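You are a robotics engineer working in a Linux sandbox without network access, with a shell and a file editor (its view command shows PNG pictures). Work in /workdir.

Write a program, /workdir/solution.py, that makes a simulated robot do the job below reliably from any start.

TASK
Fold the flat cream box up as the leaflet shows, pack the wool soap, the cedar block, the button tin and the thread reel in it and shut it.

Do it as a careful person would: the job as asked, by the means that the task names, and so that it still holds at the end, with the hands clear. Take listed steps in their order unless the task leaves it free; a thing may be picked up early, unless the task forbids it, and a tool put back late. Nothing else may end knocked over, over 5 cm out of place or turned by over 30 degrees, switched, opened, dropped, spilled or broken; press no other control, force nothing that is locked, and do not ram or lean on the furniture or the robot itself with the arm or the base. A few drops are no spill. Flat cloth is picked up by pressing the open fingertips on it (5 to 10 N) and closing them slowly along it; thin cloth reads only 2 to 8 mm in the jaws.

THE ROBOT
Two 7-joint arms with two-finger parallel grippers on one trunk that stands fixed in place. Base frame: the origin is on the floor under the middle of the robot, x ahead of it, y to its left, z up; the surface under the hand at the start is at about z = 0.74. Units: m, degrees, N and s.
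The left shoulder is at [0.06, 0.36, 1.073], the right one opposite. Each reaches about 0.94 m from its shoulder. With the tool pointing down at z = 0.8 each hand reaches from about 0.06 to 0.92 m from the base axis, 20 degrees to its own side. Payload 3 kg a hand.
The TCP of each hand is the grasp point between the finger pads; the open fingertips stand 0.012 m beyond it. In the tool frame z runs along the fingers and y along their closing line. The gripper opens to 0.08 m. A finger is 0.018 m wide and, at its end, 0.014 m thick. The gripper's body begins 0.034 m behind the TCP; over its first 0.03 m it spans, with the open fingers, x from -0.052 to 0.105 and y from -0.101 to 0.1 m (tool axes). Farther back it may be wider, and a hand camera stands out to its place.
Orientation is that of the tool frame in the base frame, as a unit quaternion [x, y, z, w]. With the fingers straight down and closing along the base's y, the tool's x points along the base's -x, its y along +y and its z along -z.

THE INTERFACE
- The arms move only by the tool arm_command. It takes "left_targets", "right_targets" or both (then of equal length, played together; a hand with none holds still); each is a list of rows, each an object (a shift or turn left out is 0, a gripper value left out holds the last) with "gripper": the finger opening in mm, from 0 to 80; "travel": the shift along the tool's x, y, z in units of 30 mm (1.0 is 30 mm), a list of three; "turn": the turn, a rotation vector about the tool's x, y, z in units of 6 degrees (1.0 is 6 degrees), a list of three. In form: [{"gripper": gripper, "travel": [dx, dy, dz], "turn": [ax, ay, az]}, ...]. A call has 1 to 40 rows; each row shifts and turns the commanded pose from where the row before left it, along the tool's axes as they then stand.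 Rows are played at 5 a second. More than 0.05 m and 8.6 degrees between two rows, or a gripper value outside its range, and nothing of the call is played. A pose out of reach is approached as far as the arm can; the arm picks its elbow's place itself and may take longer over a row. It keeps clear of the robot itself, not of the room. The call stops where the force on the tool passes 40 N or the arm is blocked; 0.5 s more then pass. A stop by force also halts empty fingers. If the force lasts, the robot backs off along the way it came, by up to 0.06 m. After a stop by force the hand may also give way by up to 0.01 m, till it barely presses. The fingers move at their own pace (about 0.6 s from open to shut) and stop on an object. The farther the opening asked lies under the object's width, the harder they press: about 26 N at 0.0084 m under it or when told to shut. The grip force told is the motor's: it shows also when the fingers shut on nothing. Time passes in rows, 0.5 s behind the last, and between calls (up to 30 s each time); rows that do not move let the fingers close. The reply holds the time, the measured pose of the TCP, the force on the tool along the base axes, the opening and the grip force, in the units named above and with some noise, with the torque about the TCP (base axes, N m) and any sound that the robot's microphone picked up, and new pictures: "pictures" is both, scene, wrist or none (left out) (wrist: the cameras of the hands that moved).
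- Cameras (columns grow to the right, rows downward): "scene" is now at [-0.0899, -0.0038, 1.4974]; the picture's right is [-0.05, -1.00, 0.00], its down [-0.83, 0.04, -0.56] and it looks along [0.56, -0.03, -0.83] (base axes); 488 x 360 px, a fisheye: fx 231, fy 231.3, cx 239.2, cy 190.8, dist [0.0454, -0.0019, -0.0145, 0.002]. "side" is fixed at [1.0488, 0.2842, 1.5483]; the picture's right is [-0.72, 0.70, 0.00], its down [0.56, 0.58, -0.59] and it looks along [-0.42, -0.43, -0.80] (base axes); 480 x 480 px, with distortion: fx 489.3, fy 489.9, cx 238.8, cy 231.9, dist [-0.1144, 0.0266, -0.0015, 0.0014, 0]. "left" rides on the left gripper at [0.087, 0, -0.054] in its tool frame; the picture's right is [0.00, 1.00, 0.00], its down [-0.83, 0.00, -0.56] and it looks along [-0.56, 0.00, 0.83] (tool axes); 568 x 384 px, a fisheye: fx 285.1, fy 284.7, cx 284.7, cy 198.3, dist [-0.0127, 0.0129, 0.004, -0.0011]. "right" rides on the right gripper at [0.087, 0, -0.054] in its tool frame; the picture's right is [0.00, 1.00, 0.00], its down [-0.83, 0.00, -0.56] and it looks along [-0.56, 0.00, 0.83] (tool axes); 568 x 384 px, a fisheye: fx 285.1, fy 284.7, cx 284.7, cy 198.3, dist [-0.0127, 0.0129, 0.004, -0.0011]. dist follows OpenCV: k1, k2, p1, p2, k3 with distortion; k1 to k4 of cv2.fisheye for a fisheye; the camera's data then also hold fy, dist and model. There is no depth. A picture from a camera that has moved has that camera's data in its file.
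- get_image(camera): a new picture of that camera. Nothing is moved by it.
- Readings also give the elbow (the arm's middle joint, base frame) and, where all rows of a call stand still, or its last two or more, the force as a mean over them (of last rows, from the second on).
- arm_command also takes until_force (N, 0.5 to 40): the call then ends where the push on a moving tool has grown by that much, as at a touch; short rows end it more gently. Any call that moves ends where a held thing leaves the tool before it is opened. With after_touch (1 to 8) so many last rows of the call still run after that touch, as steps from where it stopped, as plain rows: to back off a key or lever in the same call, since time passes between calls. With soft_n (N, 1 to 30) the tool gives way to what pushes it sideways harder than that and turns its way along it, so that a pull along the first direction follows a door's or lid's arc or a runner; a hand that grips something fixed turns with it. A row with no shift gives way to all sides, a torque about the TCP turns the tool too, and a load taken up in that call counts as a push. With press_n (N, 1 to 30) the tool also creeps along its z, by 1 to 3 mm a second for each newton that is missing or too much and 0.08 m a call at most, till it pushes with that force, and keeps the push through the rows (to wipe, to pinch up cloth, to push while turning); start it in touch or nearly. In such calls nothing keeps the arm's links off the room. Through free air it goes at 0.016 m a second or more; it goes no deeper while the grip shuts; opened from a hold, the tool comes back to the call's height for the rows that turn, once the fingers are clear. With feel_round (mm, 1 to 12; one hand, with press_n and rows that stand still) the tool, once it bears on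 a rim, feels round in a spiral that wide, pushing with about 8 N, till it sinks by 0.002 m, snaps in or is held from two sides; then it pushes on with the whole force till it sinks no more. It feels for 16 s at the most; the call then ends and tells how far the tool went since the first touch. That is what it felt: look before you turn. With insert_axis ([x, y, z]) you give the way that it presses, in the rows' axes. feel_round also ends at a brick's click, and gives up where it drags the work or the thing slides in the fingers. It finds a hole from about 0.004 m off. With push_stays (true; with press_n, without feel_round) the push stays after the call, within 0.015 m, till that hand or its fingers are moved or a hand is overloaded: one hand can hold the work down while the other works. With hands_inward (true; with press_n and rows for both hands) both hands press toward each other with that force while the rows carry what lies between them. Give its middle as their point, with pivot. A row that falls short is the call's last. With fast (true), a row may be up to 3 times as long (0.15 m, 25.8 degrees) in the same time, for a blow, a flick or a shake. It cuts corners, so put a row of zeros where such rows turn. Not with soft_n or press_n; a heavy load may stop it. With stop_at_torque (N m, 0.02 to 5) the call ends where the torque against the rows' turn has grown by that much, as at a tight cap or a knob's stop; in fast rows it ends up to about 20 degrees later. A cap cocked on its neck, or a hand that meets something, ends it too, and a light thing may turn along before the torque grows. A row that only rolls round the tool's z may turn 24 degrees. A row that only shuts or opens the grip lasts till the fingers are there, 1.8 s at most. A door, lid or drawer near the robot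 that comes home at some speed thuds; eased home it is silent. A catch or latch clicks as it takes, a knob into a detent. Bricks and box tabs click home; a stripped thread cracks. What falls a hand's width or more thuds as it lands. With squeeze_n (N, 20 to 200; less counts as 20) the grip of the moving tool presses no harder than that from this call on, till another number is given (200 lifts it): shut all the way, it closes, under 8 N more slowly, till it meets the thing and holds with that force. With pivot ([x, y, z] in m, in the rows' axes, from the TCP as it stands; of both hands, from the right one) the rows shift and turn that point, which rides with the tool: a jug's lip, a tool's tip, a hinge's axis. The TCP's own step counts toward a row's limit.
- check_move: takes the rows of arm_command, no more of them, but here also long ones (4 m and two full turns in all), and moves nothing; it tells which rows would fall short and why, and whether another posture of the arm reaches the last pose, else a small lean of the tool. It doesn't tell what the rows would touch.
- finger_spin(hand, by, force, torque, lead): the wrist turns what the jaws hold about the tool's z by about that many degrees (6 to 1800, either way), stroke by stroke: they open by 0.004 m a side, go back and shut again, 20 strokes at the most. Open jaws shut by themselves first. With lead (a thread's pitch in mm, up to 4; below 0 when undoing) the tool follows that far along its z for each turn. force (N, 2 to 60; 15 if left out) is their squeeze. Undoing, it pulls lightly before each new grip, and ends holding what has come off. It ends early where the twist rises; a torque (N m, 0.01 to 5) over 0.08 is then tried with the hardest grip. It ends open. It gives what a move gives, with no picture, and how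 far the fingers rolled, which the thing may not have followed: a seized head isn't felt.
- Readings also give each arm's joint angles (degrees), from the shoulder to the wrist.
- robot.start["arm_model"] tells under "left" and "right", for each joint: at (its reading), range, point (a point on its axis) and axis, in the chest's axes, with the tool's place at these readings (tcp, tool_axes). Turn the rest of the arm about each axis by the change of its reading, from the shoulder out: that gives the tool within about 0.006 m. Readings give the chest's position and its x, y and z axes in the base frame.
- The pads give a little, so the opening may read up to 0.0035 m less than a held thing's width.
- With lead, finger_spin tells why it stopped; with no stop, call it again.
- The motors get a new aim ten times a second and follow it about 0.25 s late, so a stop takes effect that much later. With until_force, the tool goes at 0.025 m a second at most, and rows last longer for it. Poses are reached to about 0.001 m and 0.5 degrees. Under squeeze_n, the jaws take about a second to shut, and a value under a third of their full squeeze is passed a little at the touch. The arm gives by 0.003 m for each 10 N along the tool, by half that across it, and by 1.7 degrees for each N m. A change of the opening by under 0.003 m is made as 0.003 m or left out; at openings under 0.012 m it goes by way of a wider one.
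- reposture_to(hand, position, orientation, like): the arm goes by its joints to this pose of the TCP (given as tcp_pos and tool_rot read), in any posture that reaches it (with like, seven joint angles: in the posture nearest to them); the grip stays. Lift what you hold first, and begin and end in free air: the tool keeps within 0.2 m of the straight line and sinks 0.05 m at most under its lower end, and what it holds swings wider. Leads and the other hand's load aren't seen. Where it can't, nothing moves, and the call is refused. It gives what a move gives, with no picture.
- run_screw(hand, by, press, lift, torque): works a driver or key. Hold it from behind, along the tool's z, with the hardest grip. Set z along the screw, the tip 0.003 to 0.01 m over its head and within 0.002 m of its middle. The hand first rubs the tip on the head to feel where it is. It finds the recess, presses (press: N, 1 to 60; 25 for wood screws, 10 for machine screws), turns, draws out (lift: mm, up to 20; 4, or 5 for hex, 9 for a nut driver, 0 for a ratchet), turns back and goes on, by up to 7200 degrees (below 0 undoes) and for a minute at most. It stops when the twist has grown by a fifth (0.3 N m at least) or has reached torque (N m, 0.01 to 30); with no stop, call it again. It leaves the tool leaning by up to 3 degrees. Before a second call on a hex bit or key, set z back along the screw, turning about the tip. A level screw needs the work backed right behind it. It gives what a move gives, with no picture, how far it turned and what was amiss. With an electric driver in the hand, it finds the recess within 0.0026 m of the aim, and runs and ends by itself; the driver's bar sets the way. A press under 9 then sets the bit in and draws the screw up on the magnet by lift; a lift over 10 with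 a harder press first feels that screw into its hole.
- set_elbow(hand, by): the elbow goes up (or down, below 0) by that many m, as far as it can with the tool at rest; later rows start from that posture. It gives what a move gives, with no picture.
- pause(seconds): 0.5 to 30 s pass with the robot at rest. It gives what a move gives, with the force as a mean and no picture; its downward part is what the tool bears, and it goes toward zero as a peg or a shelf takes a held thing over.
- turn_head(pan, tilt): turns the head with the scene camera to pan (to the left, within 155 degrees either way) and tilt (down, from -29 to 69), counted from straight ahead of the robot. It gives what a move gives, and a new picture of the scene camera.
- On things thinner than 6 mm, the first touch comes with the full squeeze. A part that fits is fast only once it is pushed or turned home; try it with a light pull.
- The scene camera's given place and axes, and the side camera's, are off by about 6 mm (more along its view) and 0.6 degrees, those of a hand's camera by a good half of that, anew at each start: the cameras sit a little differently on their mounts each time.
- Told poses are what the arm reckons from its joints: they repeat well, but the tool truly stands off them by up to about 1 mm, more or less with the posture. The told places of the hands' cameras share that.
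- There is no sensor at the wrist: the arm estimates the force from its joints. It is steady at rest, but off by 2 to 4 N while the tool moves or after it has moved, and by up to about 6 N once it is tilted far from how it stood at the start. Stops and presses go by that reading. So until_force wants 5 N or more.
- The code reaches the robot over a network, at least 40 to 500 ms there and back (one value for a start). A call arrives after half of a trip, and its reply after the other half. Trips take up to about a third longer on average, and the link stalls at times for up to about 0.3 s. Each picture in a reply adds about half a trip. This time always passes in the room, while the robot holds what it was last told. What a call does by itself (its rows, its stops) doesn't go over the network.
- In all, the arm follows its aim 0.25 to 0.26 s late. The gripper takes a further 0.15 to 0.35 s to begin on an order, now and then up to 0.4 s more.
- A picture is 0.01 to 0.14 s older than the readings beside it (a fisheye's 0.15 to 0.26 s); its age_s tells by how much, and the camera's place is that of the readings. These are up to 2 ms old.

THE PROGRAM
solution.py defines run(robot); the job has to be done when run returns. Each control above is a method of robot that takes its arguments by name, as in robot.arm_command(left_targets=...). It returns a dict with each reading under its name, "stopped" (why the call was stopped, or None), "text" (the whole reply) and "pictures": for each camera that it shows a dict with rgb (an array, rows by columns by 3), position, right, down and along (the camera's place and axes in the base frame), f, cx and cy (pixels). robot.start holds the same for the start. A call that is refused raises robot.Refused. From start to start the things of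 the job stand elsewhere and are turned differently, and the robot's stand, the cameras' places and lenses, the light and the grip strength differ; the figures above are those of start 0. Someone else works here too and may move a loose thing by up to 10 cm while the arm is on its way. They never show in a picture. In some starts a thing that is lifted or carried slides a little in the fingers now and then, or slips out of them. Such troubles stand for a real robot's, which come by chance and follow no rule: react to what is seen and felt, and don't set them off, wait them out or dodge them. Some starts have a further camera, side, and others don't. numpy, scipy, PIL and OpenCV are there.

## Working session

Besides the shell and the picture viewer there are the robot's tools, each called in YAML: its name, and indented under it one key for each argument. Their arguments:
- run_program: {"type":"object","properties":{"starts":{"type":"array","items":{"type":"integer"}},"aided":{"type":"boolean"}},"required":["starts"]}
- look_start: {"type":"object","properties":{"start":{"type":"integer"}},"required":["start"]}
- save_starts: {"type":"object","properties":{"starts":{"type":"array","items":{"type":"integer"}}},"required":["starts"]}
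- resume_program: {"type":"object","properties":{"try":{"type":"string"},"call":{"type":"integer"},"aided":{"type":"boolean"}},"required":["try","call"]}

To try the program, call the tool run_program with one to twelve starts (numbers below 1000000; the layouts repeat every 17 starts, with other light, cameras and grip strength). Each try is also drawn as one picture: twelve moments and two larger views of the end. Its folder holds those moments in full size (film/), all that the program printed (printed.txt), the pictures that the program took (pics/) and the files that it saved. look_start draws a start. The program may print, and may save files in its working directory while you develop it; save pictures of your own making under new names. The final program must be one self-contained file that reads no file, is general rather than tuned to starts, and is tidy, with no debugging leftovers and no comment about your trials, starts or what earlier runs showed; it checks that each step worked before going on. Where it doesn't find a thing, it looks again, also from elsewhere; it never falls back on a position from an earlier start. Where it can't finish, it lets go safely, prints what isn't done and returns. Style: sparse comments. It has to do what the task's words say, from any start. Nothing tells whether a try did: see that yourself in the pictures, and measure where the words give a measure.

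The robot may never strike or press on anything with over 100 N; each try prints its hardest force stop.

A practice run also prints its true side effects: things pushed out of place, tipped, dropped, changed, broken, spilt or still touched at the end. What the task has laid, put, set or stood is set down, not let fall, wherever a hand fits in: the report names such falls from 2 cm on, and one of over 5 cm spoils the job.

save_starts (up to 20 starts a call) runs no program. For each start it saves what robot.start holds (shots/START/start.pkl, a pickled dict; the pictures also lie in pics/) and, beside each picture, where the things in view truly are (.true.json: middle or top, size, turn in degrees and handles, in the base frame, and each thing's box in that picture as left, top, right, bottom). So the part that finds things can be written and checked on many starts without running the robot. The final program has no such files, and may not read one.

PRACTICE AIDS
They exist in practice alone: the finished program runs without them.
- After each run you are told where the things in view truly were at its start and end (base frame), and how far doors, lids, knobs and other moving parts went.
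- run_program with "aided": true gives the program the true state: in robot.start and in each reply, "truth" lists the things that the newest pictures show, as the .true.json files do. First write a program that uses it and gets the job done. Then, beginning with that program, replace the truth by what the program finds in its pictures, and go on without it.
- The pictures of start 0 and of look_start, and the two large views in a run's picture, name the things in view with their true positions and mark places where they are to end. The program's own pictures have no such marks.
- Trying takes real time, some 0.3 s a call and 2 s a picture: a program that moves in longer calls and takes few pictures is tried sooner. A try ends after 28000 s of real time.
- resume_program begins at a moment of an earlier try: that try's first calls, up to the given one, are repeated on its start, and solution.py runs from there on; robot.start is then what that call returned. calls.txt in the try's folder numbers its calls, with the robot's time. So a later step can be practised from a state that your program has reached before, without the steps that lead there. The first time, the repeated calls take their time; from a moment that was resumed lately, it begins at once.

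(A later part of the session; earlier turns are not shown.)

View /workdir/view/m.png

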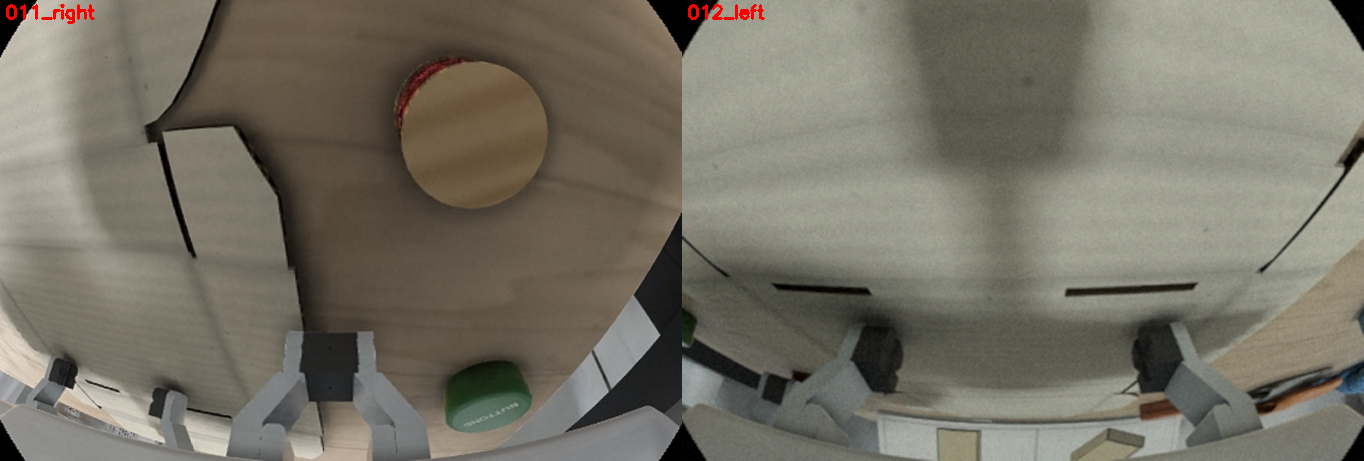

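```bash
cd /workdir/dev; ls -la; cat lib1.py
```

```text
total 96
drwxr-xr-x 2 agent agent 4096 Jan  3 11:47 .
drwxr-xr-x 8 agent agent 4096 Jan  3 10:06 ..
-rw-r--r-- 1 agent agent 1013 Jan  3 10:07 cam.py
-rw-r--r-- 1 agent agent  583 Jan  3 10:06 e1.py
-rw-r--r-- 1 agent agent  707 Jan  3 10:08 e2.py
-rw-r--r-- 1 agent agent 1023 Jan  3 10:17 e3.py
-rw-r--r-- 1 agent agent 1059 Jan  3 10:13 e4.py
-rw-r--r-- 1 agent agent 1426 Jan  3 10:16 e5.py
-rw-r--r-- 1 agent agent 1249 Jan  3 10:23 e6.py
-rw-r--r-- 1 agent agent 1856 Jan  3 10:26 f1.py
-rw-r--r-- 1 agent agent 1912 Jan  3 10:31 f2.py
-rw-r--r-- 1 agent agent 2485 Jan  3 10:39 f3.py
-rw-r--r-- 1 agent agent 1188 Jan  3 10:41 f4.py
-rw-r--r-- 1 agent agent 2590 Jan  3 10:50 f5.py
-rw-r--r-- 1 agent agent 4791 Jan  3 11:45 g_core.py
-rw-r--r-- 1 agent agent 2317 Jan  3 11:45 g_front.py
-rw-r--r-- 1 agent agent 5733 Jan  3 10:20 lib0.py
-rw-r--r-- 1 agent agent 7994 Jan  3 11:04 lib1.py
-rw-r--r-- 1 agent agent  155 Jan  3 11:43 m.py
-rw-r--r-- 1 agent agent  130 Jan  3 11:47 m2.py
-rw-r--r-- 1 agent agent 1165 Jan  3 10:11 mont.py
import numpy as np, cv2, json, pickle, builtins
from scipy.spatial.transform import Rotation as Rot
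np.set_printoptions(precision=4, suppress=True)
def print(*a,**k):
    with open('log.txt','a') as f: builtins.print(*a,file=f,**k)
X,Y,Z=np.eye(3)
def unit(v):
    v=np.asarray(v,float); return v/np.linalg.norm(v)
def rot(axis,deg): return Rot.from_rotvec(unit(axis)*np.radians(deg)).as_matrix()
def V(*a): return np.array(a,float)/1000
def lean(d,deg): return rot(np.cross(Z,d),deg)
def upright(cam): 
    cam=unit(cam); return np.column_stack([cam,np.cross(-Z,cam),-Z])
DOWN=upright(-X)
CAM_P=np.array([0.087,0,-0.054]); CAM_R=np.column_stack([[0,1,0],[-0.8264,0,-0.5631],[-0.5631,0,0.8264]])
KP=np.array([4500,4500,3500,3500,2000,2000,2000.])
HANDS=('left','right')
def line(a,b,step=0.04,ang=8):
    rv=Rot.from_matrix(a[1].T@b[1]).as_rotvec()
    n=max(1,int(np.ceil(max(np.linalg.norm(b[0]-a[0])/step,np.degrees(np.linalg.norm(rv))/ang))))
    return [(a[0]+(b[0]-a[0])*k/n,a[1]@Rot.from_rotvec(rv*k/n).as_matrix())+(tuple(b[2:]) if k==1 else ()) for k in range(1,n+1)]
def grip(pose,g): return pose[0],pose[1],g
class Abort(Exception): pass
def hand_boxes(g):
    a=g/2
    B=[(-9,9,a,a+12,-6,12),(-10.5,10.5,a+4,a+26,-34,-6),(-9,9,-a-12,-a,-6,12),(-10.5,10.5,-a-26,-a-4,-34,-6),
       (-21,21,-100,100,-55,-34),(-31,31,-104,104,-100,-55),(-52,-28,-17,17,-83,-45),(66,109,-17,17,-92,-50),(25,75,-6,6,-95,-68),
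       (-42,42,-42,42,-290,-107),(-30,30,-95,95,-160,-107)]
    return np.array(B,float).reshape(-1,3,2)/1000
def hand_points(g):
    out=[]
    for b in hand_boxes(g):
        out.append(np.stack(np.meshgrid(*[np.linspace(lo,hi,max(2,int((hi-lo)/0.012)+1)) for lo,hi in b]),-1).reshape(-1,3))
    return np.vstack(out)
def hand_gap(A,ga,B,gb):
    best=1
    for (P,gp),(Q,gq) in (((A,ga),(B,gb)),((B,gb),(A,ga))):
        pts=(hand_points(gp)@P[1].T+P[0]-Q[0])@Q[1]; bx=hand_boxes(gq)
        d=np.maximum(bx[None,:,:,0]-pts[:,None],pts[:,None]-bx[None,:,:,1])
        best=min(best,(np.linalg.norm(np.maximum(d,0),axis=2)+np.minimum(d.max(2),0)).min())
    return best*1000
class Bot:
    def clear(s,paths,g):
        n=len(next(iter(paths.values()))); gs={h:g.get(h) if g.get(h) is not None else s.rep[h+'_opening']*1000 for h in HANDS}; m=[]
        for i in sorted(set(range(0,n,2))|{n-1}):
            P={h:paths[h][i] if h in paths else s.meas(h) for h in HANDS}
            if np.linalg.norm(P['left'][0]-P['right'][0])<0.26: m.append((round(hand_gap(P['left'],gs['left'],P['right'],gs['right'])),i))
        if m and min(m)[0]<12:
            print('   gap',min(m),'of',n)
            if min(m)[0]<0: raise Abort()
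    def __init__(s,robot):
        s.r=robot; s.rep=robot.start; s.aim={h:s.meas(h) for h in HANDS}
    def meas(s,h):
        return np.array(s.rep[h+'_tcp_pos']),Rot.from_quat(s.rep[h+'_tool_rot']).as_matrix()
    def sync(s,h): s.aim[h]=s.meas(h)
    def rows(s,start,poses,g=None):
        p,R=start; out=[]
        for q,Q,*w in poses:
            out.append({'travel':(R.T@(q-p)/0.03).tolist(),'turn':(np.degrees(Rot.from_matrix(R.T@Q).as_rotvec())/6).tolist()}); p,R=q,Q
            if w and w[0] is not None: out[-1]['gripper']=float(np.clip(w[0],0,80))
        if g is not None: out[0]['gripper']=float(g)
        return out
    def path(s,h,way,step=0.04,ang=8):
        out=[]; a=s.aim[h]
        for w in way: out+=line(a,w,step,ang); a=w
        return out
    def play(s,paths,g={},**kw):
        n=max(len(v) for v in paths.values())
        paths={h:v+[v[-1]]*(n-len(v)) for h,v in paths.items()}
        for i in range(0,n,40):
            s.clear({h:v[i:i+40] for h,v in paths.items()},g)
            args={h+'_targets':s.rows(s.aim[h],v[i:i+40],g.get(h) if i==0 else None) for h,v in paths.items()}
            s.rep=rep=s.r.arm_command(**args,**kw)
            for h,v in paths.items(): s.aim[h]=v[i:i+40][-1][:2]
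            short=[l for l in rep['text'].split('\n') if 'out of reach' in l]
            if rep['stopped'] or short:
                print('STOP',(rep['stopped'] or '')[:400],short)
                for h in paths: s.sync(h)
                if 'until_force' not in kw: raise Abort()
                break
        return rep
    def go(s,h,*way,g=None,step=0.04,ang=8,**kw):
        return s.play({h:s.path(h,way,step,ang)},{h:g},**kw)
    def jac(s,h):
        m=ARM[h]
        q=np.array(s.rep[h+'_joint angles']); R=np.eye(3); t=np.zeros(3); ax=[]; pt=[]
        for a,p,d in zip(m['axis'],m['point'],q-np.array(m['at'])):
            a,p=R@np.array(a),R@np.array(p)+t; ax.append(a); pt.append(p)
            S=rot(a,d); R,t=S@R,S@(t-p)+p
        tcp=R@np.array(m['tcp'])+t
        return np.array([np.r_[np.cross(a,tcp-p),a] for a,p in zip(ax,pt)]).T
    def loaded(s,h,pose,F,at=None):
        p,R=pose[:2]
        J=s.jac(h); T=np.zeros(3) if at is None else np.cross(at-p,F)
        d=J@(J.T@np.r_[F,T]/KP)
        d[:3]+=R@(np.array([1.5e-4,1.5e-4,3e-4])*(R.T@F)); d[3:]+=np.radians(1.7)*T
        return p-d[:3],Rot.from_rotvec(-d[3:]).as_matrix()@R
def cam_pose(pos,along,right):
    a=unit(along); r=unit(np.asarray(right,float)-np.dot(right,a)*a)
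    R=np.column_stack([r,np.cross(a,r),a])@CAM_R.T
    return np.asarray(pos)-R@CAM_P,R
def up(pose,d): return pose[0]+d*Z,pose[1]
class Box:
    def __init__(s,rep): s.set(rep)
    def set(s,rep):
        T={t['name']:t for t in rep['truth']}
        t=T['flat cream box']; s.B=rot(Z,t['yaw']); s.o=np.array([t['centre'][0],t['centre'][1],0.7402])
    def w(s,p): return s.o+s.B@p
    def pose(s,p,R,pt): return s.w(p-R@pt),s.B@R
def show(rep,tag=''):
    s=[]
    for t in rep.get('truth',[]):
        n=t['name'].replace('flat cream box','').strip()
        n=n.replace('right ','R').replace('left ','L').replace('front ear','fe').replace('back ear','be').replace('lid wing','wing').replace(' wall','').replace('wall ','').replace('lid flap','flap')
        if 'now' in t:
            if abs(t['now'])>0.5: s.append(f"{n}={t['now']:.1f}")
        elif n=='': s.insert(0,f"box={t['centre']} {t['yaw']} t{t['tilt']}")
    print(tag,'|',', '.join(s[:1]+sorted(s[1:])))
def snd(rep):
    return [l[:150] for l in rep['text'].split('\n') if not l.startswith(('left_','right_','clock','chest','head','left joints','right joints','stops so'))]
def st(b,h,tag=''):
    r=b.rep; p,R=b.meas(h)
    print(tag,h[0],'t',r['clock'],'err',np.round((p-b.aim[h][0])*1000,1),np.round(np.degrees(Rot.from_matrix(R@b.aim[h][1].T).as_rotvec()),1),'F',r[h+'_force'],'g',r[h+'_opening'],r[h+'_finger_force'],snd(r) or '')
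ARM={'left': {'at': [6.88, 8.25, 5.47, 110.44, -0.9, 61.35, 12.72], 'range': [[-164.0, 164.0], [-99.0, 99.0], [-164.0, 164.0], [6.0, 174.0], [-164.0, 164.0], [-33.0, 179.0], [-209.0, 119.0]], 'point': [[0.06, 0.36, 0.0], [0.06, 0.36, 0.0], [0.105, 0.3546, 0.3127], [0.1848, 0.337, 0.3009], [0.5524, 0.2554, 0.1892], [0.5524, 0.2554, 0.1892], [0.6382, 0.236, 0.0822]], 'axis': [[0.0, 0.0, -1.0], [0.1198, 0.9928, 0.0], [-0.1425, 0.0172, -0.9896], [0.2129, 0.977, -0.0137], [-0.856, 0.1933, 0.4795], [0.2203, 0.9754, 0.0], [0.0, 0.0, 1.0]], 'slides': [False, False, False, False, False, False, False], 'tcp': [0.6382, 0.236, -0.0178], 'tool_axes': [[-1.0, 0.0001, 0.0], [0.0001, 1.0, 0.0], [0.0, 0.0, -1.0]]}, 'right': {'at': [5.24, -15.75, 4.75, 151.3, 1.81, 44.42, 8.6], 'range': [[-164.0, 164.0], [-99.0, 99.0], [-164.0, 164.0], [6.0, 174.0], [-164.0, 164.0], [-33.0, 179.0], [-209.0, 119.0]], 'point': [[0.06, -0.36, 0.0], [0.06, -0.36, 0.0], [-0.0254, -0.3678, 0.3041], [0.0528, -0.3538, 0.3265], [0.3764, -0.3028, 0.1098], [0.3764, -0.3028, 0.1098], [0.4634, -0.2897, 0.0028]], 'axis': [[0.0, 0.0, 1.0], [-0.0914, 0.9958, 0.0], [-0.2702, -0.0248, 0.9625], [-0.1704, 0.9851, -0.0225], [0.6921, 0.1035, -0.7144], [-0.1481, 0.989, -0.0003], [-0.0001, -0.0003, -1.0]], 'slides': [False, False, False, False, False, False, False], 'tcp': [0.4634, -0.2898, -0.0972], 'tool_axes': [[-1.0, 0.0015, 0.0001], [0.0015, 1.0, -0.0003], [-0.0001, -0.0003, -1.0]]}}
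```

```bash
cd /workdir/dev; cat g_core.py g_front.py m.py; cat cam.py mont.py
```

```text
def truth_angles(rep):
    return {t['name'][15:]:t['now'] for t in rep.get('truth',[]) if 'now' in t}
def cs(deg): return np.cos(np.radians(deg)),np.sin(np.radians(deg))
class Job:
    def __init__(s,robot):
        s.b=Bot(robot); s.box=Box(robot.start); s.held={}
        s.F,s.K=HANDS if (s.box.B@Y)[1]<0 else HANDS[::-1]
        s.side={s.F:-Y,s.K:Y}
    def log(s,h,tag):
        b=s.b; p,R=b.meas(h); q=s.box.B.T@(p+R@V(0,0,12)-s.box.o)*1000
        show(b.rep,f"{tag} t={b.rep['clock']} {h[0]}{np.round(q,1)} F={np.round(s.box.B.T@b.rep[h+'_force'],1)} H={np.round([np.linalg.norm(b.rep[k+'_force']) for k in s.held])} g={b.rep[h+'_opening']*1000:.1f} {snd(b.rep) or ''}")
    def look(s,pic='both'):
        h=s.F; s.b.go(h,s.b.aim[h],pictures=pic); s.box.set(s.b.rep); s.ang=truth_angles(s.b.rep)
    def park(s,h,d=150,z=130):
        b=s.b; p,R=b.aim[h]; q=s.box.B.T@(p-s.box.o)*1000
        top=(s.box.w(V(q[0],q[1],max(q[2],75))),R)
        return [top,(s.box.w(V(q[0]*0.5,q[1]+d*s.side[h][1],z)),R)]
    def enter(s,h,P,g,d=0.1):
        side=s.box.B@s.side[h]
        s.b.go(h,(P[0]+d*side+0.09*Z,P[1]),up(P,0.06),up(P,0.012),g=g)
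    def hold(s,h,x,y,tilt=20,g=80,N=26,d=0.1):
        b=s.b; cam=s.side[h]
        P=s.box.pose(V(x,y,3),lean(cam,tilt)@upright(cam),V(8,0,12))
        s.enter(h,P,g,d)
        b.go(h,b.loaded(h,P,N*Z),step=0.005); s.log(h,'hold'); s.held[h]=P
    def unhold(s,h,away=True):
        b=s.b; P=s.held.pop(h)
        b.go(h,up(P,0.003),up(P,0.06),step=0.02)
        if away: b.go(h,*s.park(h))
    def fold(s,h,cam,hinge,out,L,name,top,dwell=4,Fr=7,give=0.35):
        b,box=s.b,s.box
        R0=upright(cam); pt=V(0,-12*np.sign(R0[:,1]@out),12)
        def pose(q,al): return box.pose(hinge+out*q[0]/1000+Z*q[1]/1000,lean(out,al)@R0,pt)
        def face(th,r=L):
            c,n=cs(th); return np.array([r*c+1.5*n,1.5+r*n-1.5*c])
        def edge(th,al,F,drop=0,N=0):
            c,n=cs(th); q=face(th,L-F*give)-drop*np.array(cs(90-al))
            return b.loaded(h,pose(q,al),box.B@(out*c+Z*n)*F+N*Z)
        P=pose((L+4,0),-3); s.enter(h,P,0)
        b.go(h,up(P,0.002),b.loaded(h,P,3*Z),step=0.005); s.log(h,'down')
        b.go(h,edge(0,-3,Fr,N=3),step=0.003); s.log(h,'push')
        b.go(h,*[edge(th,np.interp(th,[10,45],[-3,8]),Fr) for th in range(6,43,6)]); s.log(h,'lifted')
        b.go(h,pose((L+4,22),5),pose((L+6,12),0),pictures='wrist'); s.log(h,'rest')
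        box.set(b.rep); t0=truth_angles(b.rep)[name]; d0=max(face(t0)[1]-1,0)
        way=[pose((L+4,1),0),edge(t0,0,8,d0)]
        for th in np.arange(t0+7,85,7):
            way.append(edge(th,np.interp(th,[t0,45,60,90],[0,10,10,0]),np.interp(th,[35,70],[8,0]),np.interp(th,[45,75],[d0,0.28*L])))
        way+=[pose(face(th,0.72*L),0) for th in np.linspace(92,top,int((top-92)/10)+2)]
        b.go(h,*way); b.rep=b.r.pause(seconds=dwell); s.log(h,'over')
        b.go(h,*[pose(face(th,0.72*L),0) for th in np.linspace(top,60,6)],pose((L*0.8,55),0),pictures='wrist'); s.log(h,'done')
        box.set(b.rep)
    def ear(s,h,sx,sy,top=155,dwell=3):
        b,box=s.b,s.box
        c,n=cs(truth_angles(b.rep).get(('right' if sx>0 else 'left')+' side',78))
        w=sx*c*X+n*Z; inward=-sx*n*X+c*Z
        R=lean(sy*Y,10)@upright(sy*Y)
        def pose(psi,gap=0,z=12):
            c,n=cs(psi); d=sy*c*Y+n*inward; m=-sy*n*Y+c*inward
            r=np.interp(psi,[-40,0,55,90,150],[24,35,35,28,30])
            p=V(81.3*sx,63*sy,1.5)+(w*14+d*r-m*(1.5+gap+12*abs(m[0])+8.5*abs(m[1])))/1000
            corner=np.array([12*np.clip(m[0]*2,-1,1),8.5*np.clip(m[1]*2,-1,1),0])
            p-=d*(corner@d)/1000; p[2]=z/1000
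            return box.pose(p,lean(sx*X,np.interp(psi,[40,80],[9,0.01]))@R,V(0,0,12))
        P=pose(-45,6)
        b.go(h,up(b.aim[h],max(0,P[0][2]+0.05-b.aim[h][0][2])),up(P,0.05),g=0)
        way=[pose(a) for a in np.linspace(-35,top,15)]
        b.go(h,P,*way,*[way[-1]]*(5*dwell),step=0.012); s.log(h,'ear')
        b.go(h,*[pose(a) for a in np.linspace(top,60,5)],pose(60,0,65),pictures='wrist'); s.log(h,'done')
        box.set(b.rep)
    def sides(s):
        W,H='right','left'; k=s.side[W][1]
        for sx in (1,-1):
            s.hold(H,-14*sx,-40*k)
            s.fold(W,s.side[W],V(81.3*sx,42*k,0),sx*X,38.2,('right' if sx>0 else 'left')+' side',164,dwell=12)
            s.b.go(W,*s.park(W)); s.unhold(H,False)
    def ears(s):
        s.hold(s.F,0,-58,tilt=14,g=70,N=20)
        for sx in (1,-1): s.ear(s.K,sx,1)
        s.unhold(s.F); s.look()
        s.hold(s.K,0,130,tilt=12,N=20,d=0.02)
        for sx in (1,-1): s.ear(s.F,sx,-1,top=145)
        s.b.go(s.F,*s.park(s.F)); s.unhold(s.K,False); s.look()
    def ready(s):
        b=s.b
        b.play({h:b.path(h,[s.box.pose(s.side[h]*0.23+0.16*Z,upright(s.side[h]),V(0,0,0))]) for h in HANDS})
ERR=0
def chain(f,t,i,r):
    p=np.array([-66,1.5])
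    for a,l in ((f,39.4),(f+t,7),(f+t+i,r)):
        c,n=cs(a); p=p+l*np.array([-c,n])
    return p-1.5*np.array([n,c])
def front(s):
    b,box=s.b,s.box; h=s.F; L=81; out=-Y; G=44
    s.hold(s.K,0,52,tilt=24,g=0,N=24,d=0.02)
    R0=upright(X*np.sign((box.B@X)[0])*-1)
    def pose(y,z,al=0,g=G): return box.pose(V(0,y,z),lean(out,al)@R0,V(0,(12+g/2)*np.sign(R0[1,1]),12))+(g,)
    def face(th,r=L):
        c,n=cs(th); return np.array([-66-r*c-1.5*n,1.5+r*n-1.5*c])
    def edge(th,al,F,N=0,drop=0):
        c,n=cs(th); q=face(th,L-F*0.45)
        return b.loaded(h,pose(q[0],q[1]-drop,al),box.B@(out*c+Z*n)*F+N*Z)
    P=pose(-152,0,-3); s.enter(h,P,G,d=0.02)
    b.go(h,up(P,0.002),b.loaded(h,P,3*Z),step=0.005); s.log(h,'down')
    Fr=4
    b.go(h,edge(0,-3,Fr,N=3),step=0.003); s.log(h,'push')
    b.go(h,*[edge(th,np.interp(th,[5,40],[-3,10]),Fr) for th in range(5,46,5)]); s.log(h,'lifted')
    b.go(h,pose(-152,40,3),pose(-156,12,0),pictures='wrist'); s.log(h,'rest')
    box.set(b.rep); A=truth_angles(b.rep); E=chain(A['front wall'],A['wall top'],A['inner wall'],35.6)
    th0=np.degrees(np.arctan2(E[1],-66-E[0])); m=7; r=35.6-m+ERR
    b.go(h,pose(E[0]-4,E[1]-m,0),*[edge(th,0,Fr,drop=m) for th in np.linspace(th0,27,4)],step=0.008); s.log(h,'again')
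    b.go(h,*[pose(*(chain(*q,35.6)-(-0.7,m-ERR)),0) for q in ((19,24,12),(21,38,12),(25,53,12))],step=0.005); s.log(h,'bent')
    W=[((34,54,12,r),0),((44,55,12,r),3),((54,55,12,r),6)]
    b.go(h,*[pose(*chain(*q),al) for q,al in W],step=0.005); s.log(h,'rising')
    W=[((62,56,12,r),9),((70,58,12,r),10),((78,60,12,r),10)]
    b.go(h,*[pose(*chain(*q),al) for q,al in W],step=0.005,pictures='wrist'); s.log(h,'over')
    P=s.held.pop(s.K); b.go(s.K,up(P,0.004),(P[0]+box.B@V(0,35,8),P[1]),(P[0]+box.B@V(0,70,70),P[1]),step=0.02); s.log(h,'alone')
    y,z=chain(83,66,12,r)
    b.go(h,pose(y,z,0),step=0.004,ang=4); s.log(h,'upright')
    for q in [(-32,47),(-30,42),(-29,37),(-29,30),(-29,22,0,38),(-30,14,0,32),(-31,7,0,28),(-36,7,0,24),(-40,7,0,18),(-43,7,0,14),(-45,7,0,10),(-47,7,0,7)]:
        b.go(h,pose(*q),step=0.004,pictures='wrist' if q[1] in (30,14) or q[-1] in (18,7) else 'none'); s.log(h,str(q))
    b.go(h,pose(-36,7,0,30),pose(-36,70,0,30),step=0.01,pictures='both'); s.log(h,'left')
def run(robot):
    j=Job(robot)
    try:
        j.ready(); j.sides(); j.ears(); front(j)
    except Abort: pass
    show(robot.get_image(camera='side'))
import numpy as np, cv2, json
def load(path):
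    c=json.load(open(path.replace('.png','.json')))
    c={k:(np.array(v) if isinstance(v,list) else v) for k,v in c.items()}
    c['rgb']=cv2.imread(path)[...,::-1].copy()
    return c
def project(c,P):
    d=np.asarray(P,float)-c['position']
    x,y,z=d@c['right'],d@c['down'],d@c['along']
    k=c['dist']
    if c['model']=='fisheye':
        r=np.hypot(x,y)+1e-12; t=np.arctan2(r,z); t2=t*t
        s=t*(1+t2*(k[0]+t2*(k[1]+t2*(k[2]+t2*k[3]))))/r
        u,v=x*s,y*s
    else:
        a,b=x/z,y/z; r2=a*a+b*b; s=1+r2*(k[0]+r2*(k[1]+r2*k[4]))
        u=a*s+2*k[2]*a*b+k[3]*(r2+2*a*a); v=b*s+k[2]*(r2+2*b*b)+2*k[3]*a*b
    return np.stack([c['cx']+c['f']*u,c['cy']+c['fy']*v],-1)
def ortho(c,o,ex,ey,xr,yr,res):
    xs=np.arange(xr[0],xr[1],res); ys=np.arange(yr[0],yr[1],res)
    P=np.asarray(o)+xs[None,:,None]*np.asarray(ex)+ys[:,None,None]*np.asarray(ey)
    uv=project(c,P).astype(np.float32)
    return cv2.remap(c['rgb'],uv[...,0],uv[...,1],cv2.INTER_CUBIC)
import sys,cv2,numpy as np,glob,os
# usage: mont.py run pattern [cols] [scale] [from] [to]
run=sorted(glob.glob('/workdir/runs/%s*'%sys.argv[1]))[0] if sys.argv[1]!='last' else sorted(glob.glob('/workdir/runs/*'),key=os.path.getmtime)[-1]
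fs=sorted(sum([glob.glob(run+'/'+('' if '/' in p else 'pics/')+p) for p in sys.argv[2].split(',')],[]))
fs=[f for f in fs if f.endswith('png') and not os.path.basename(f).startswith('000_')]
cols=int(sys.argv[3]) if len(sys.argv)>3 else 3
sc=float(sys.argv[4]) if len(sys.argv)>4 else 1
if len(sys.argv)>5: fs=fs[int(sys.argv[5]):int(sys.argv[6]) if len(sys.argv)>6 else None]
ims=[cv2.imread(f) for f in fs]
H=max(i.shape[0] for i in ims); Wd=max(i.shape[1] for i in ims)
out=[]
for f,i in zip(fs,ims):
    c=np.zeros((H,Wd,3),np.uint8); c[:i.shape[0],:i.shape[1]]=i
    c=cv2.resize(c,None,fx=sc,fy=sc,interpolation=cv2.INTER_CUBIC if sc>1 else cv2.INTER_AREA)
    cv2.putText(c,os.path.basename(f)[:-4],(5,18),0,0.6,(0,0,255),2); out.append(c)
while len(out)%cols: out.append(np.zeros_like(out[0]))
cv2.imwrite('/workdir/view/m.png',np.vstack([np.hstack(out[i:i+cols]) for i in range(0,len(out),cols)]))
print(run,len(fs))
```

View /workdir/start0/pics/000_scene.png

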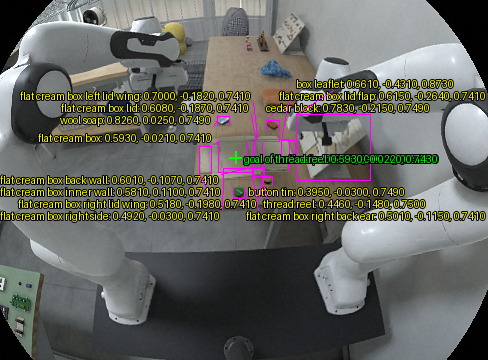

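```bash
cd /workdir/dev; cat lib1.py g_core.py g_front.py m.py > ../solution.py; cat m.py; cat ../shots/0/pics/000_scene.true.json | head -c 5000; ls ../shots/0/pics
```

```text
def run(robot):
    j=Job(robot)
    try:
        j.ready(); j.sides(); j.ears(); front(j)
    except Abort: pass
    show(robot.get_image(camera='side'))
{"time_s": 0.0, "things": [{"name": "flat cream box", "centre": [0.593, -0.021, 0.741], "size": [0.163, 0.133, 0.003], "yaw": -175.0, "tilt": 0, "foot_top_z": [0.74, 0.743], "box": [218, 141, 253, 172]}, {"name": "wool soap", "centre": [0.826, 0.025, 0.749], "size": [0.056, 0.036, 0.019], "yaw": -48.0, "tilt": 0, "foot_top_z": [0.74, 0.759], "box": [217, 116, 229, 125]}, {"name": "flat cream box inside", "top": [0.593, -0.022, 0.743], "size": [0.136, 0.096], "yaw": -175.0}, {"name": "cedar block", "centre": [0.783, -0.215, 0.749], "size": [0.055, 0.032, 0.018], "yaw": -140.0, "tilt": 0, "foot_top_z": [0.74, 0.758], "box": [266, 120, 279, 131]}, {"name": "button tin", "centre": [0.395, -0.03, 0.749], "size": [0.042, 0.042, 0.018], "yaw": 49.0, "tilt": 0, "foot_top_z": [0.74, 0.758], "box": [233, 187, 244, 198]}, {"name": "thread reel", "centre": [0.446, -0.148, 0.75], "size": [0.032, 0.032, 0.021], "yaw": 32.0, "tilt": 0, "foot_top_z": [0.74, 0.761], "box": [263, 176, 272, 185]}, {"name": "flat cream box right lid wing", "centre": [0.518, -0.198, 0.741], "handles": [[0.51, -0.207, 0.741]], "moves": "turns", "axis": [-0.09, 1.0, 0.0], "pivot": [0.532, -0.194, 0.741], "now": 0.0, "shut_open": [90.0, 0.0], "box": [263, 163, 288, 171]}, {"name": "flat cream box lid flap", "centre": [0.615, -0.264, 0.741], "handles": [[0.616, -0.271, 0.741]], "moves": "turns", "axis": [-1.0, -0.09, 0.0], "pivot": [0.614, -0.248, 0.741], "now": 0.0, "shut_open": [90.0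, 0.0], "box": [281, 140, 295, 162]}, {"name": "box leaflet", "centre": [0.661, -0.431, 0.873], "size": [0.42, 0.193, 0.265], "yaw": -180.0, "tilt": 0, "foot_top_z": [0.74, 1.005], "box": [296, 114, 370, 180]}, {"name": "flat cream box lid", "centre": [0.608, -0.187, 0.741], "moves": "turns", "axis": [-1.0, -0.09, 0.0], "pivot": [0.603, -0.126, 0.741], "now": -0.0, "shut_open": [90.0, 0.0], "box": [255, 139, 289, 167]}, {"name": "flat cream box right back ear", "centre": [0.501, -0.115, 0.741], "handles": [[0.506, -0.131, 0.741]], "moves": "turns", "axis": [-1.0, -0.09, 0.0], "pivot": [0.498, -0.093, 0.741], "now": 0.0, "shut_open": [90.0, 0.0], "box": [252, 168, 264, 176]}, {"name": "flat cream box back wall", "centre": [0.601, -0.107, 0.741], "moves": "turns", "axis": [-1.0, -0.09, 0.0], "pivot": [0.599, -0.087, 0.741], "now": -0.0, "shut_open": [90.0, 0.0], "box": [247, 141, 262, 168]}, {"name": "flat cream box inner wall", "centre": [0.581, 0.11, 0.741], "handles": [[0.58, 0.121, 0.741]], "moves": "turns", "axis": [1.0, 0.09, 0.0], "pivot": [0.583, 0.091, 0.741], "now": 0.0, "shut_open": [90.0, 0.0], "box": [199, 146, 211, 173]}, {"name": "flat cream box left lid wing", "centre": [0.7, -0.182, 0.741], "handles": [[0.709, -0.189, 0.741]], "moves": "turns", "axis": [0.09, -1.0, 0.0], "pivot": [0.685, -0.18, 0.741], "now": 0.0, "shut_open": [90.0, 0.0], "box": [257, 135, 279, 141]}, {"name": "flat cream box right side", "centre": [0.492, -0.03, 0.741], "moves": "turns", "axis": [-0.09, 1.0, 0.0], "pivot": [0.512, -0.028, 0.741], "now": 0.0, "shut_open": [90.0, 0.0], "box": [223, 168, 253, 179]}, {"name": "flat cream box wall top", "centre": [0.583, 0.088, 0.741], "moves": "turns", "axis": [1.0, 0.09, 0.0], "pivot": [0.584, 0.084, 0.741], "now": -0.0, "shut_open": [90.0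, 0.0]}]}000_left.json
000_left.png
000_left.true.json
000_right.json
000_right.png
000_right.true.json
000_scene.json
000_scene.png
000_scene.true.json
000_side.json
000_side.png
000_side.true.json
```

run_program:
  starts: [0]
  aided: true

```text
start 0: the program ran to its end; ended at 171 s after 66 calls; force stops 1, the hardest at 43 N; side effects: care box inner is still touched; picture: runs/038_start0/film.png
truly, at the start (base frame, m): flat cream box middle [0.593, -0.021, 0.741], turned -175.0 degrees; wool soap middle [0.826, 0.025, 0.749], turned -48.0 degrees; flat cream box inside top [0.593, -0.022, 0.743], turned -175.0 degrees; cedar block middle [0.783, -0.215, 0.749], turned -140.0 degrees; button tin middle [0.395, -0.03, 0.749], turned 49.0 degrees; thread reel middle [0.446, -0.148, 0.75], turned 32.0 degrees; flat cream box right lid wing middle [0.518, -0.198, 0.741], turned to 0.0 degrees (shut 90.0, open 0.0); flat cream box lid flap middle [0.615, -0.264, 0.741], turned to 0.0 degrees (shut 90.0, open 0.0); box leaflet middle [0.661, -0.431, 0.873], turned -180.0 degrees; flat cream box lid middle [0.608, -0.187, 0.741], turned to -0.0 degrees (shut 90.0, open 0.0); flat cream box right back ear middle [0.501, -0.115, 0.741], turned to 0.0 degrees (shut 90.0, open 0.0); flat cream box back wall middle [0.601, -0.107, 0.741], turned to -0.0 degrees (shut 90.0, open 0.0); flat cream box inner wall middle [0.581, 0.11, 0.741], turned to 0.0 degrees (shut 90.0, open 0.0); flat cream box left lid wing middle [0.7, -0.182, 0.741], turned to 0.0 degrees (shut 90.0, open 0.0); flat cream box right side middle [0.492, -0.03, 0.741], turned to 0.0 degrees (shut 90.0, open 0.0); flat cream box wall top middle [0.583, 0.088, 0.741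], turned to -0.0 degrees (shut 90.0, open 0.0)
truly, at the end (base frame, m): flat cream box middle [0.589, -0.037, 0.741], turned -168.0 degrees; wool soap middle [0.826, 0.025, 0.749], turned -48.0 degrees; flat cream box inside top [0.59, -0.039, 0.743], turned -168.0 degrees; cedar block middle [0.783, -0.215, 0.749], turned -140.0 degrees; button tin middle [0.395, -0.03, 0.749], turned 49.0 degrees; thread reel middle [0.446, -0.148, 0.75], turned 32.0 degrees; flat cream box wall top middle [0.576, 0.024, 0.782], turned to 63.3 degrees (shut 90.0, open 0.0); flat cream box inner wall middle [0.581, 0.003, 0.783], turned to 26.6 degrees (shut 90.0, open 0.0); flat cream box front wall middle [0.575, 0.028, 0.761], turned to 91.0 degrees (shut 90.0, open 0.0); flat cream box left front ear middle [0.635, 0.034, 0.763], turned to 98.5 degrees (shut 90.0, open 0.0); flat cream box right front ear middle [0.518, 0.01, 0.763], turned to 96.0 degrees (shut 90.0, open 0.0); flat cream box back wall middle [0.608, -0.121, 0.741], turned to 0.0 degrees (shut 90.0, open 0.0); flat cream box right back ear middle [0.543, -0.112, 0.763], turned to 88.2 degrees (shut 90.0, open 0.0); flat cream box lid middle [0.625, -0.2, 0.742], turned to 0.0 degrees (shut 90.0, open 0.0); flat cream box left back ear middle [0.663, -0.087, 0.763], turned to 87.1 degrees (shut 90.0, open 0.0); flat cream box left side middle [0.671, -0.019, 0.761], turned to 83.6 degrees (shut 90.0, open 0.0)
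truly, parts that move: flat cream box right lid wing turns from 90 (shut) to 0 (open) degrees: 0 at the start, 0 to 0.1 on the way, 0.1 at the end; flat cream box lid flap turns from 90 (shut) to 0 (open) degrees: 0 at the start, 0 to 0.2 on the way, 0.2 at the end; flat cream box lid turns from 90 (shut) to 0 (open) degrees: -0 at the start, -0 to -0 on the way, 0 at the end; flat cream box right back ear turns from 90 (shut) to 0 (open) degrees: 0 at the start, -60.2 to 155.2 on the way, 88.2 at the end; flat cream box back wall turns from 90 (shut) to 0 (open) degrees: -0 at the start, -0 to 2.5 on the way, 0 at the end; flat cream box inner wall turns from 90 (shut) to 0 (open) degrees: 0 at the start, -1.2 to 32.1 on the way, 26.6 at the end; flat cream box left lid wing turns from 90 (shut) to 0 (open) degrees: 0 at the start, 0 to 0.1 on the way, 0.1 at the end; flat cream box right side turns from 90 (shut) to 0 (open) degrees: 0 at the start, 0 to 154.7 on the way, 84.9 at the end
```

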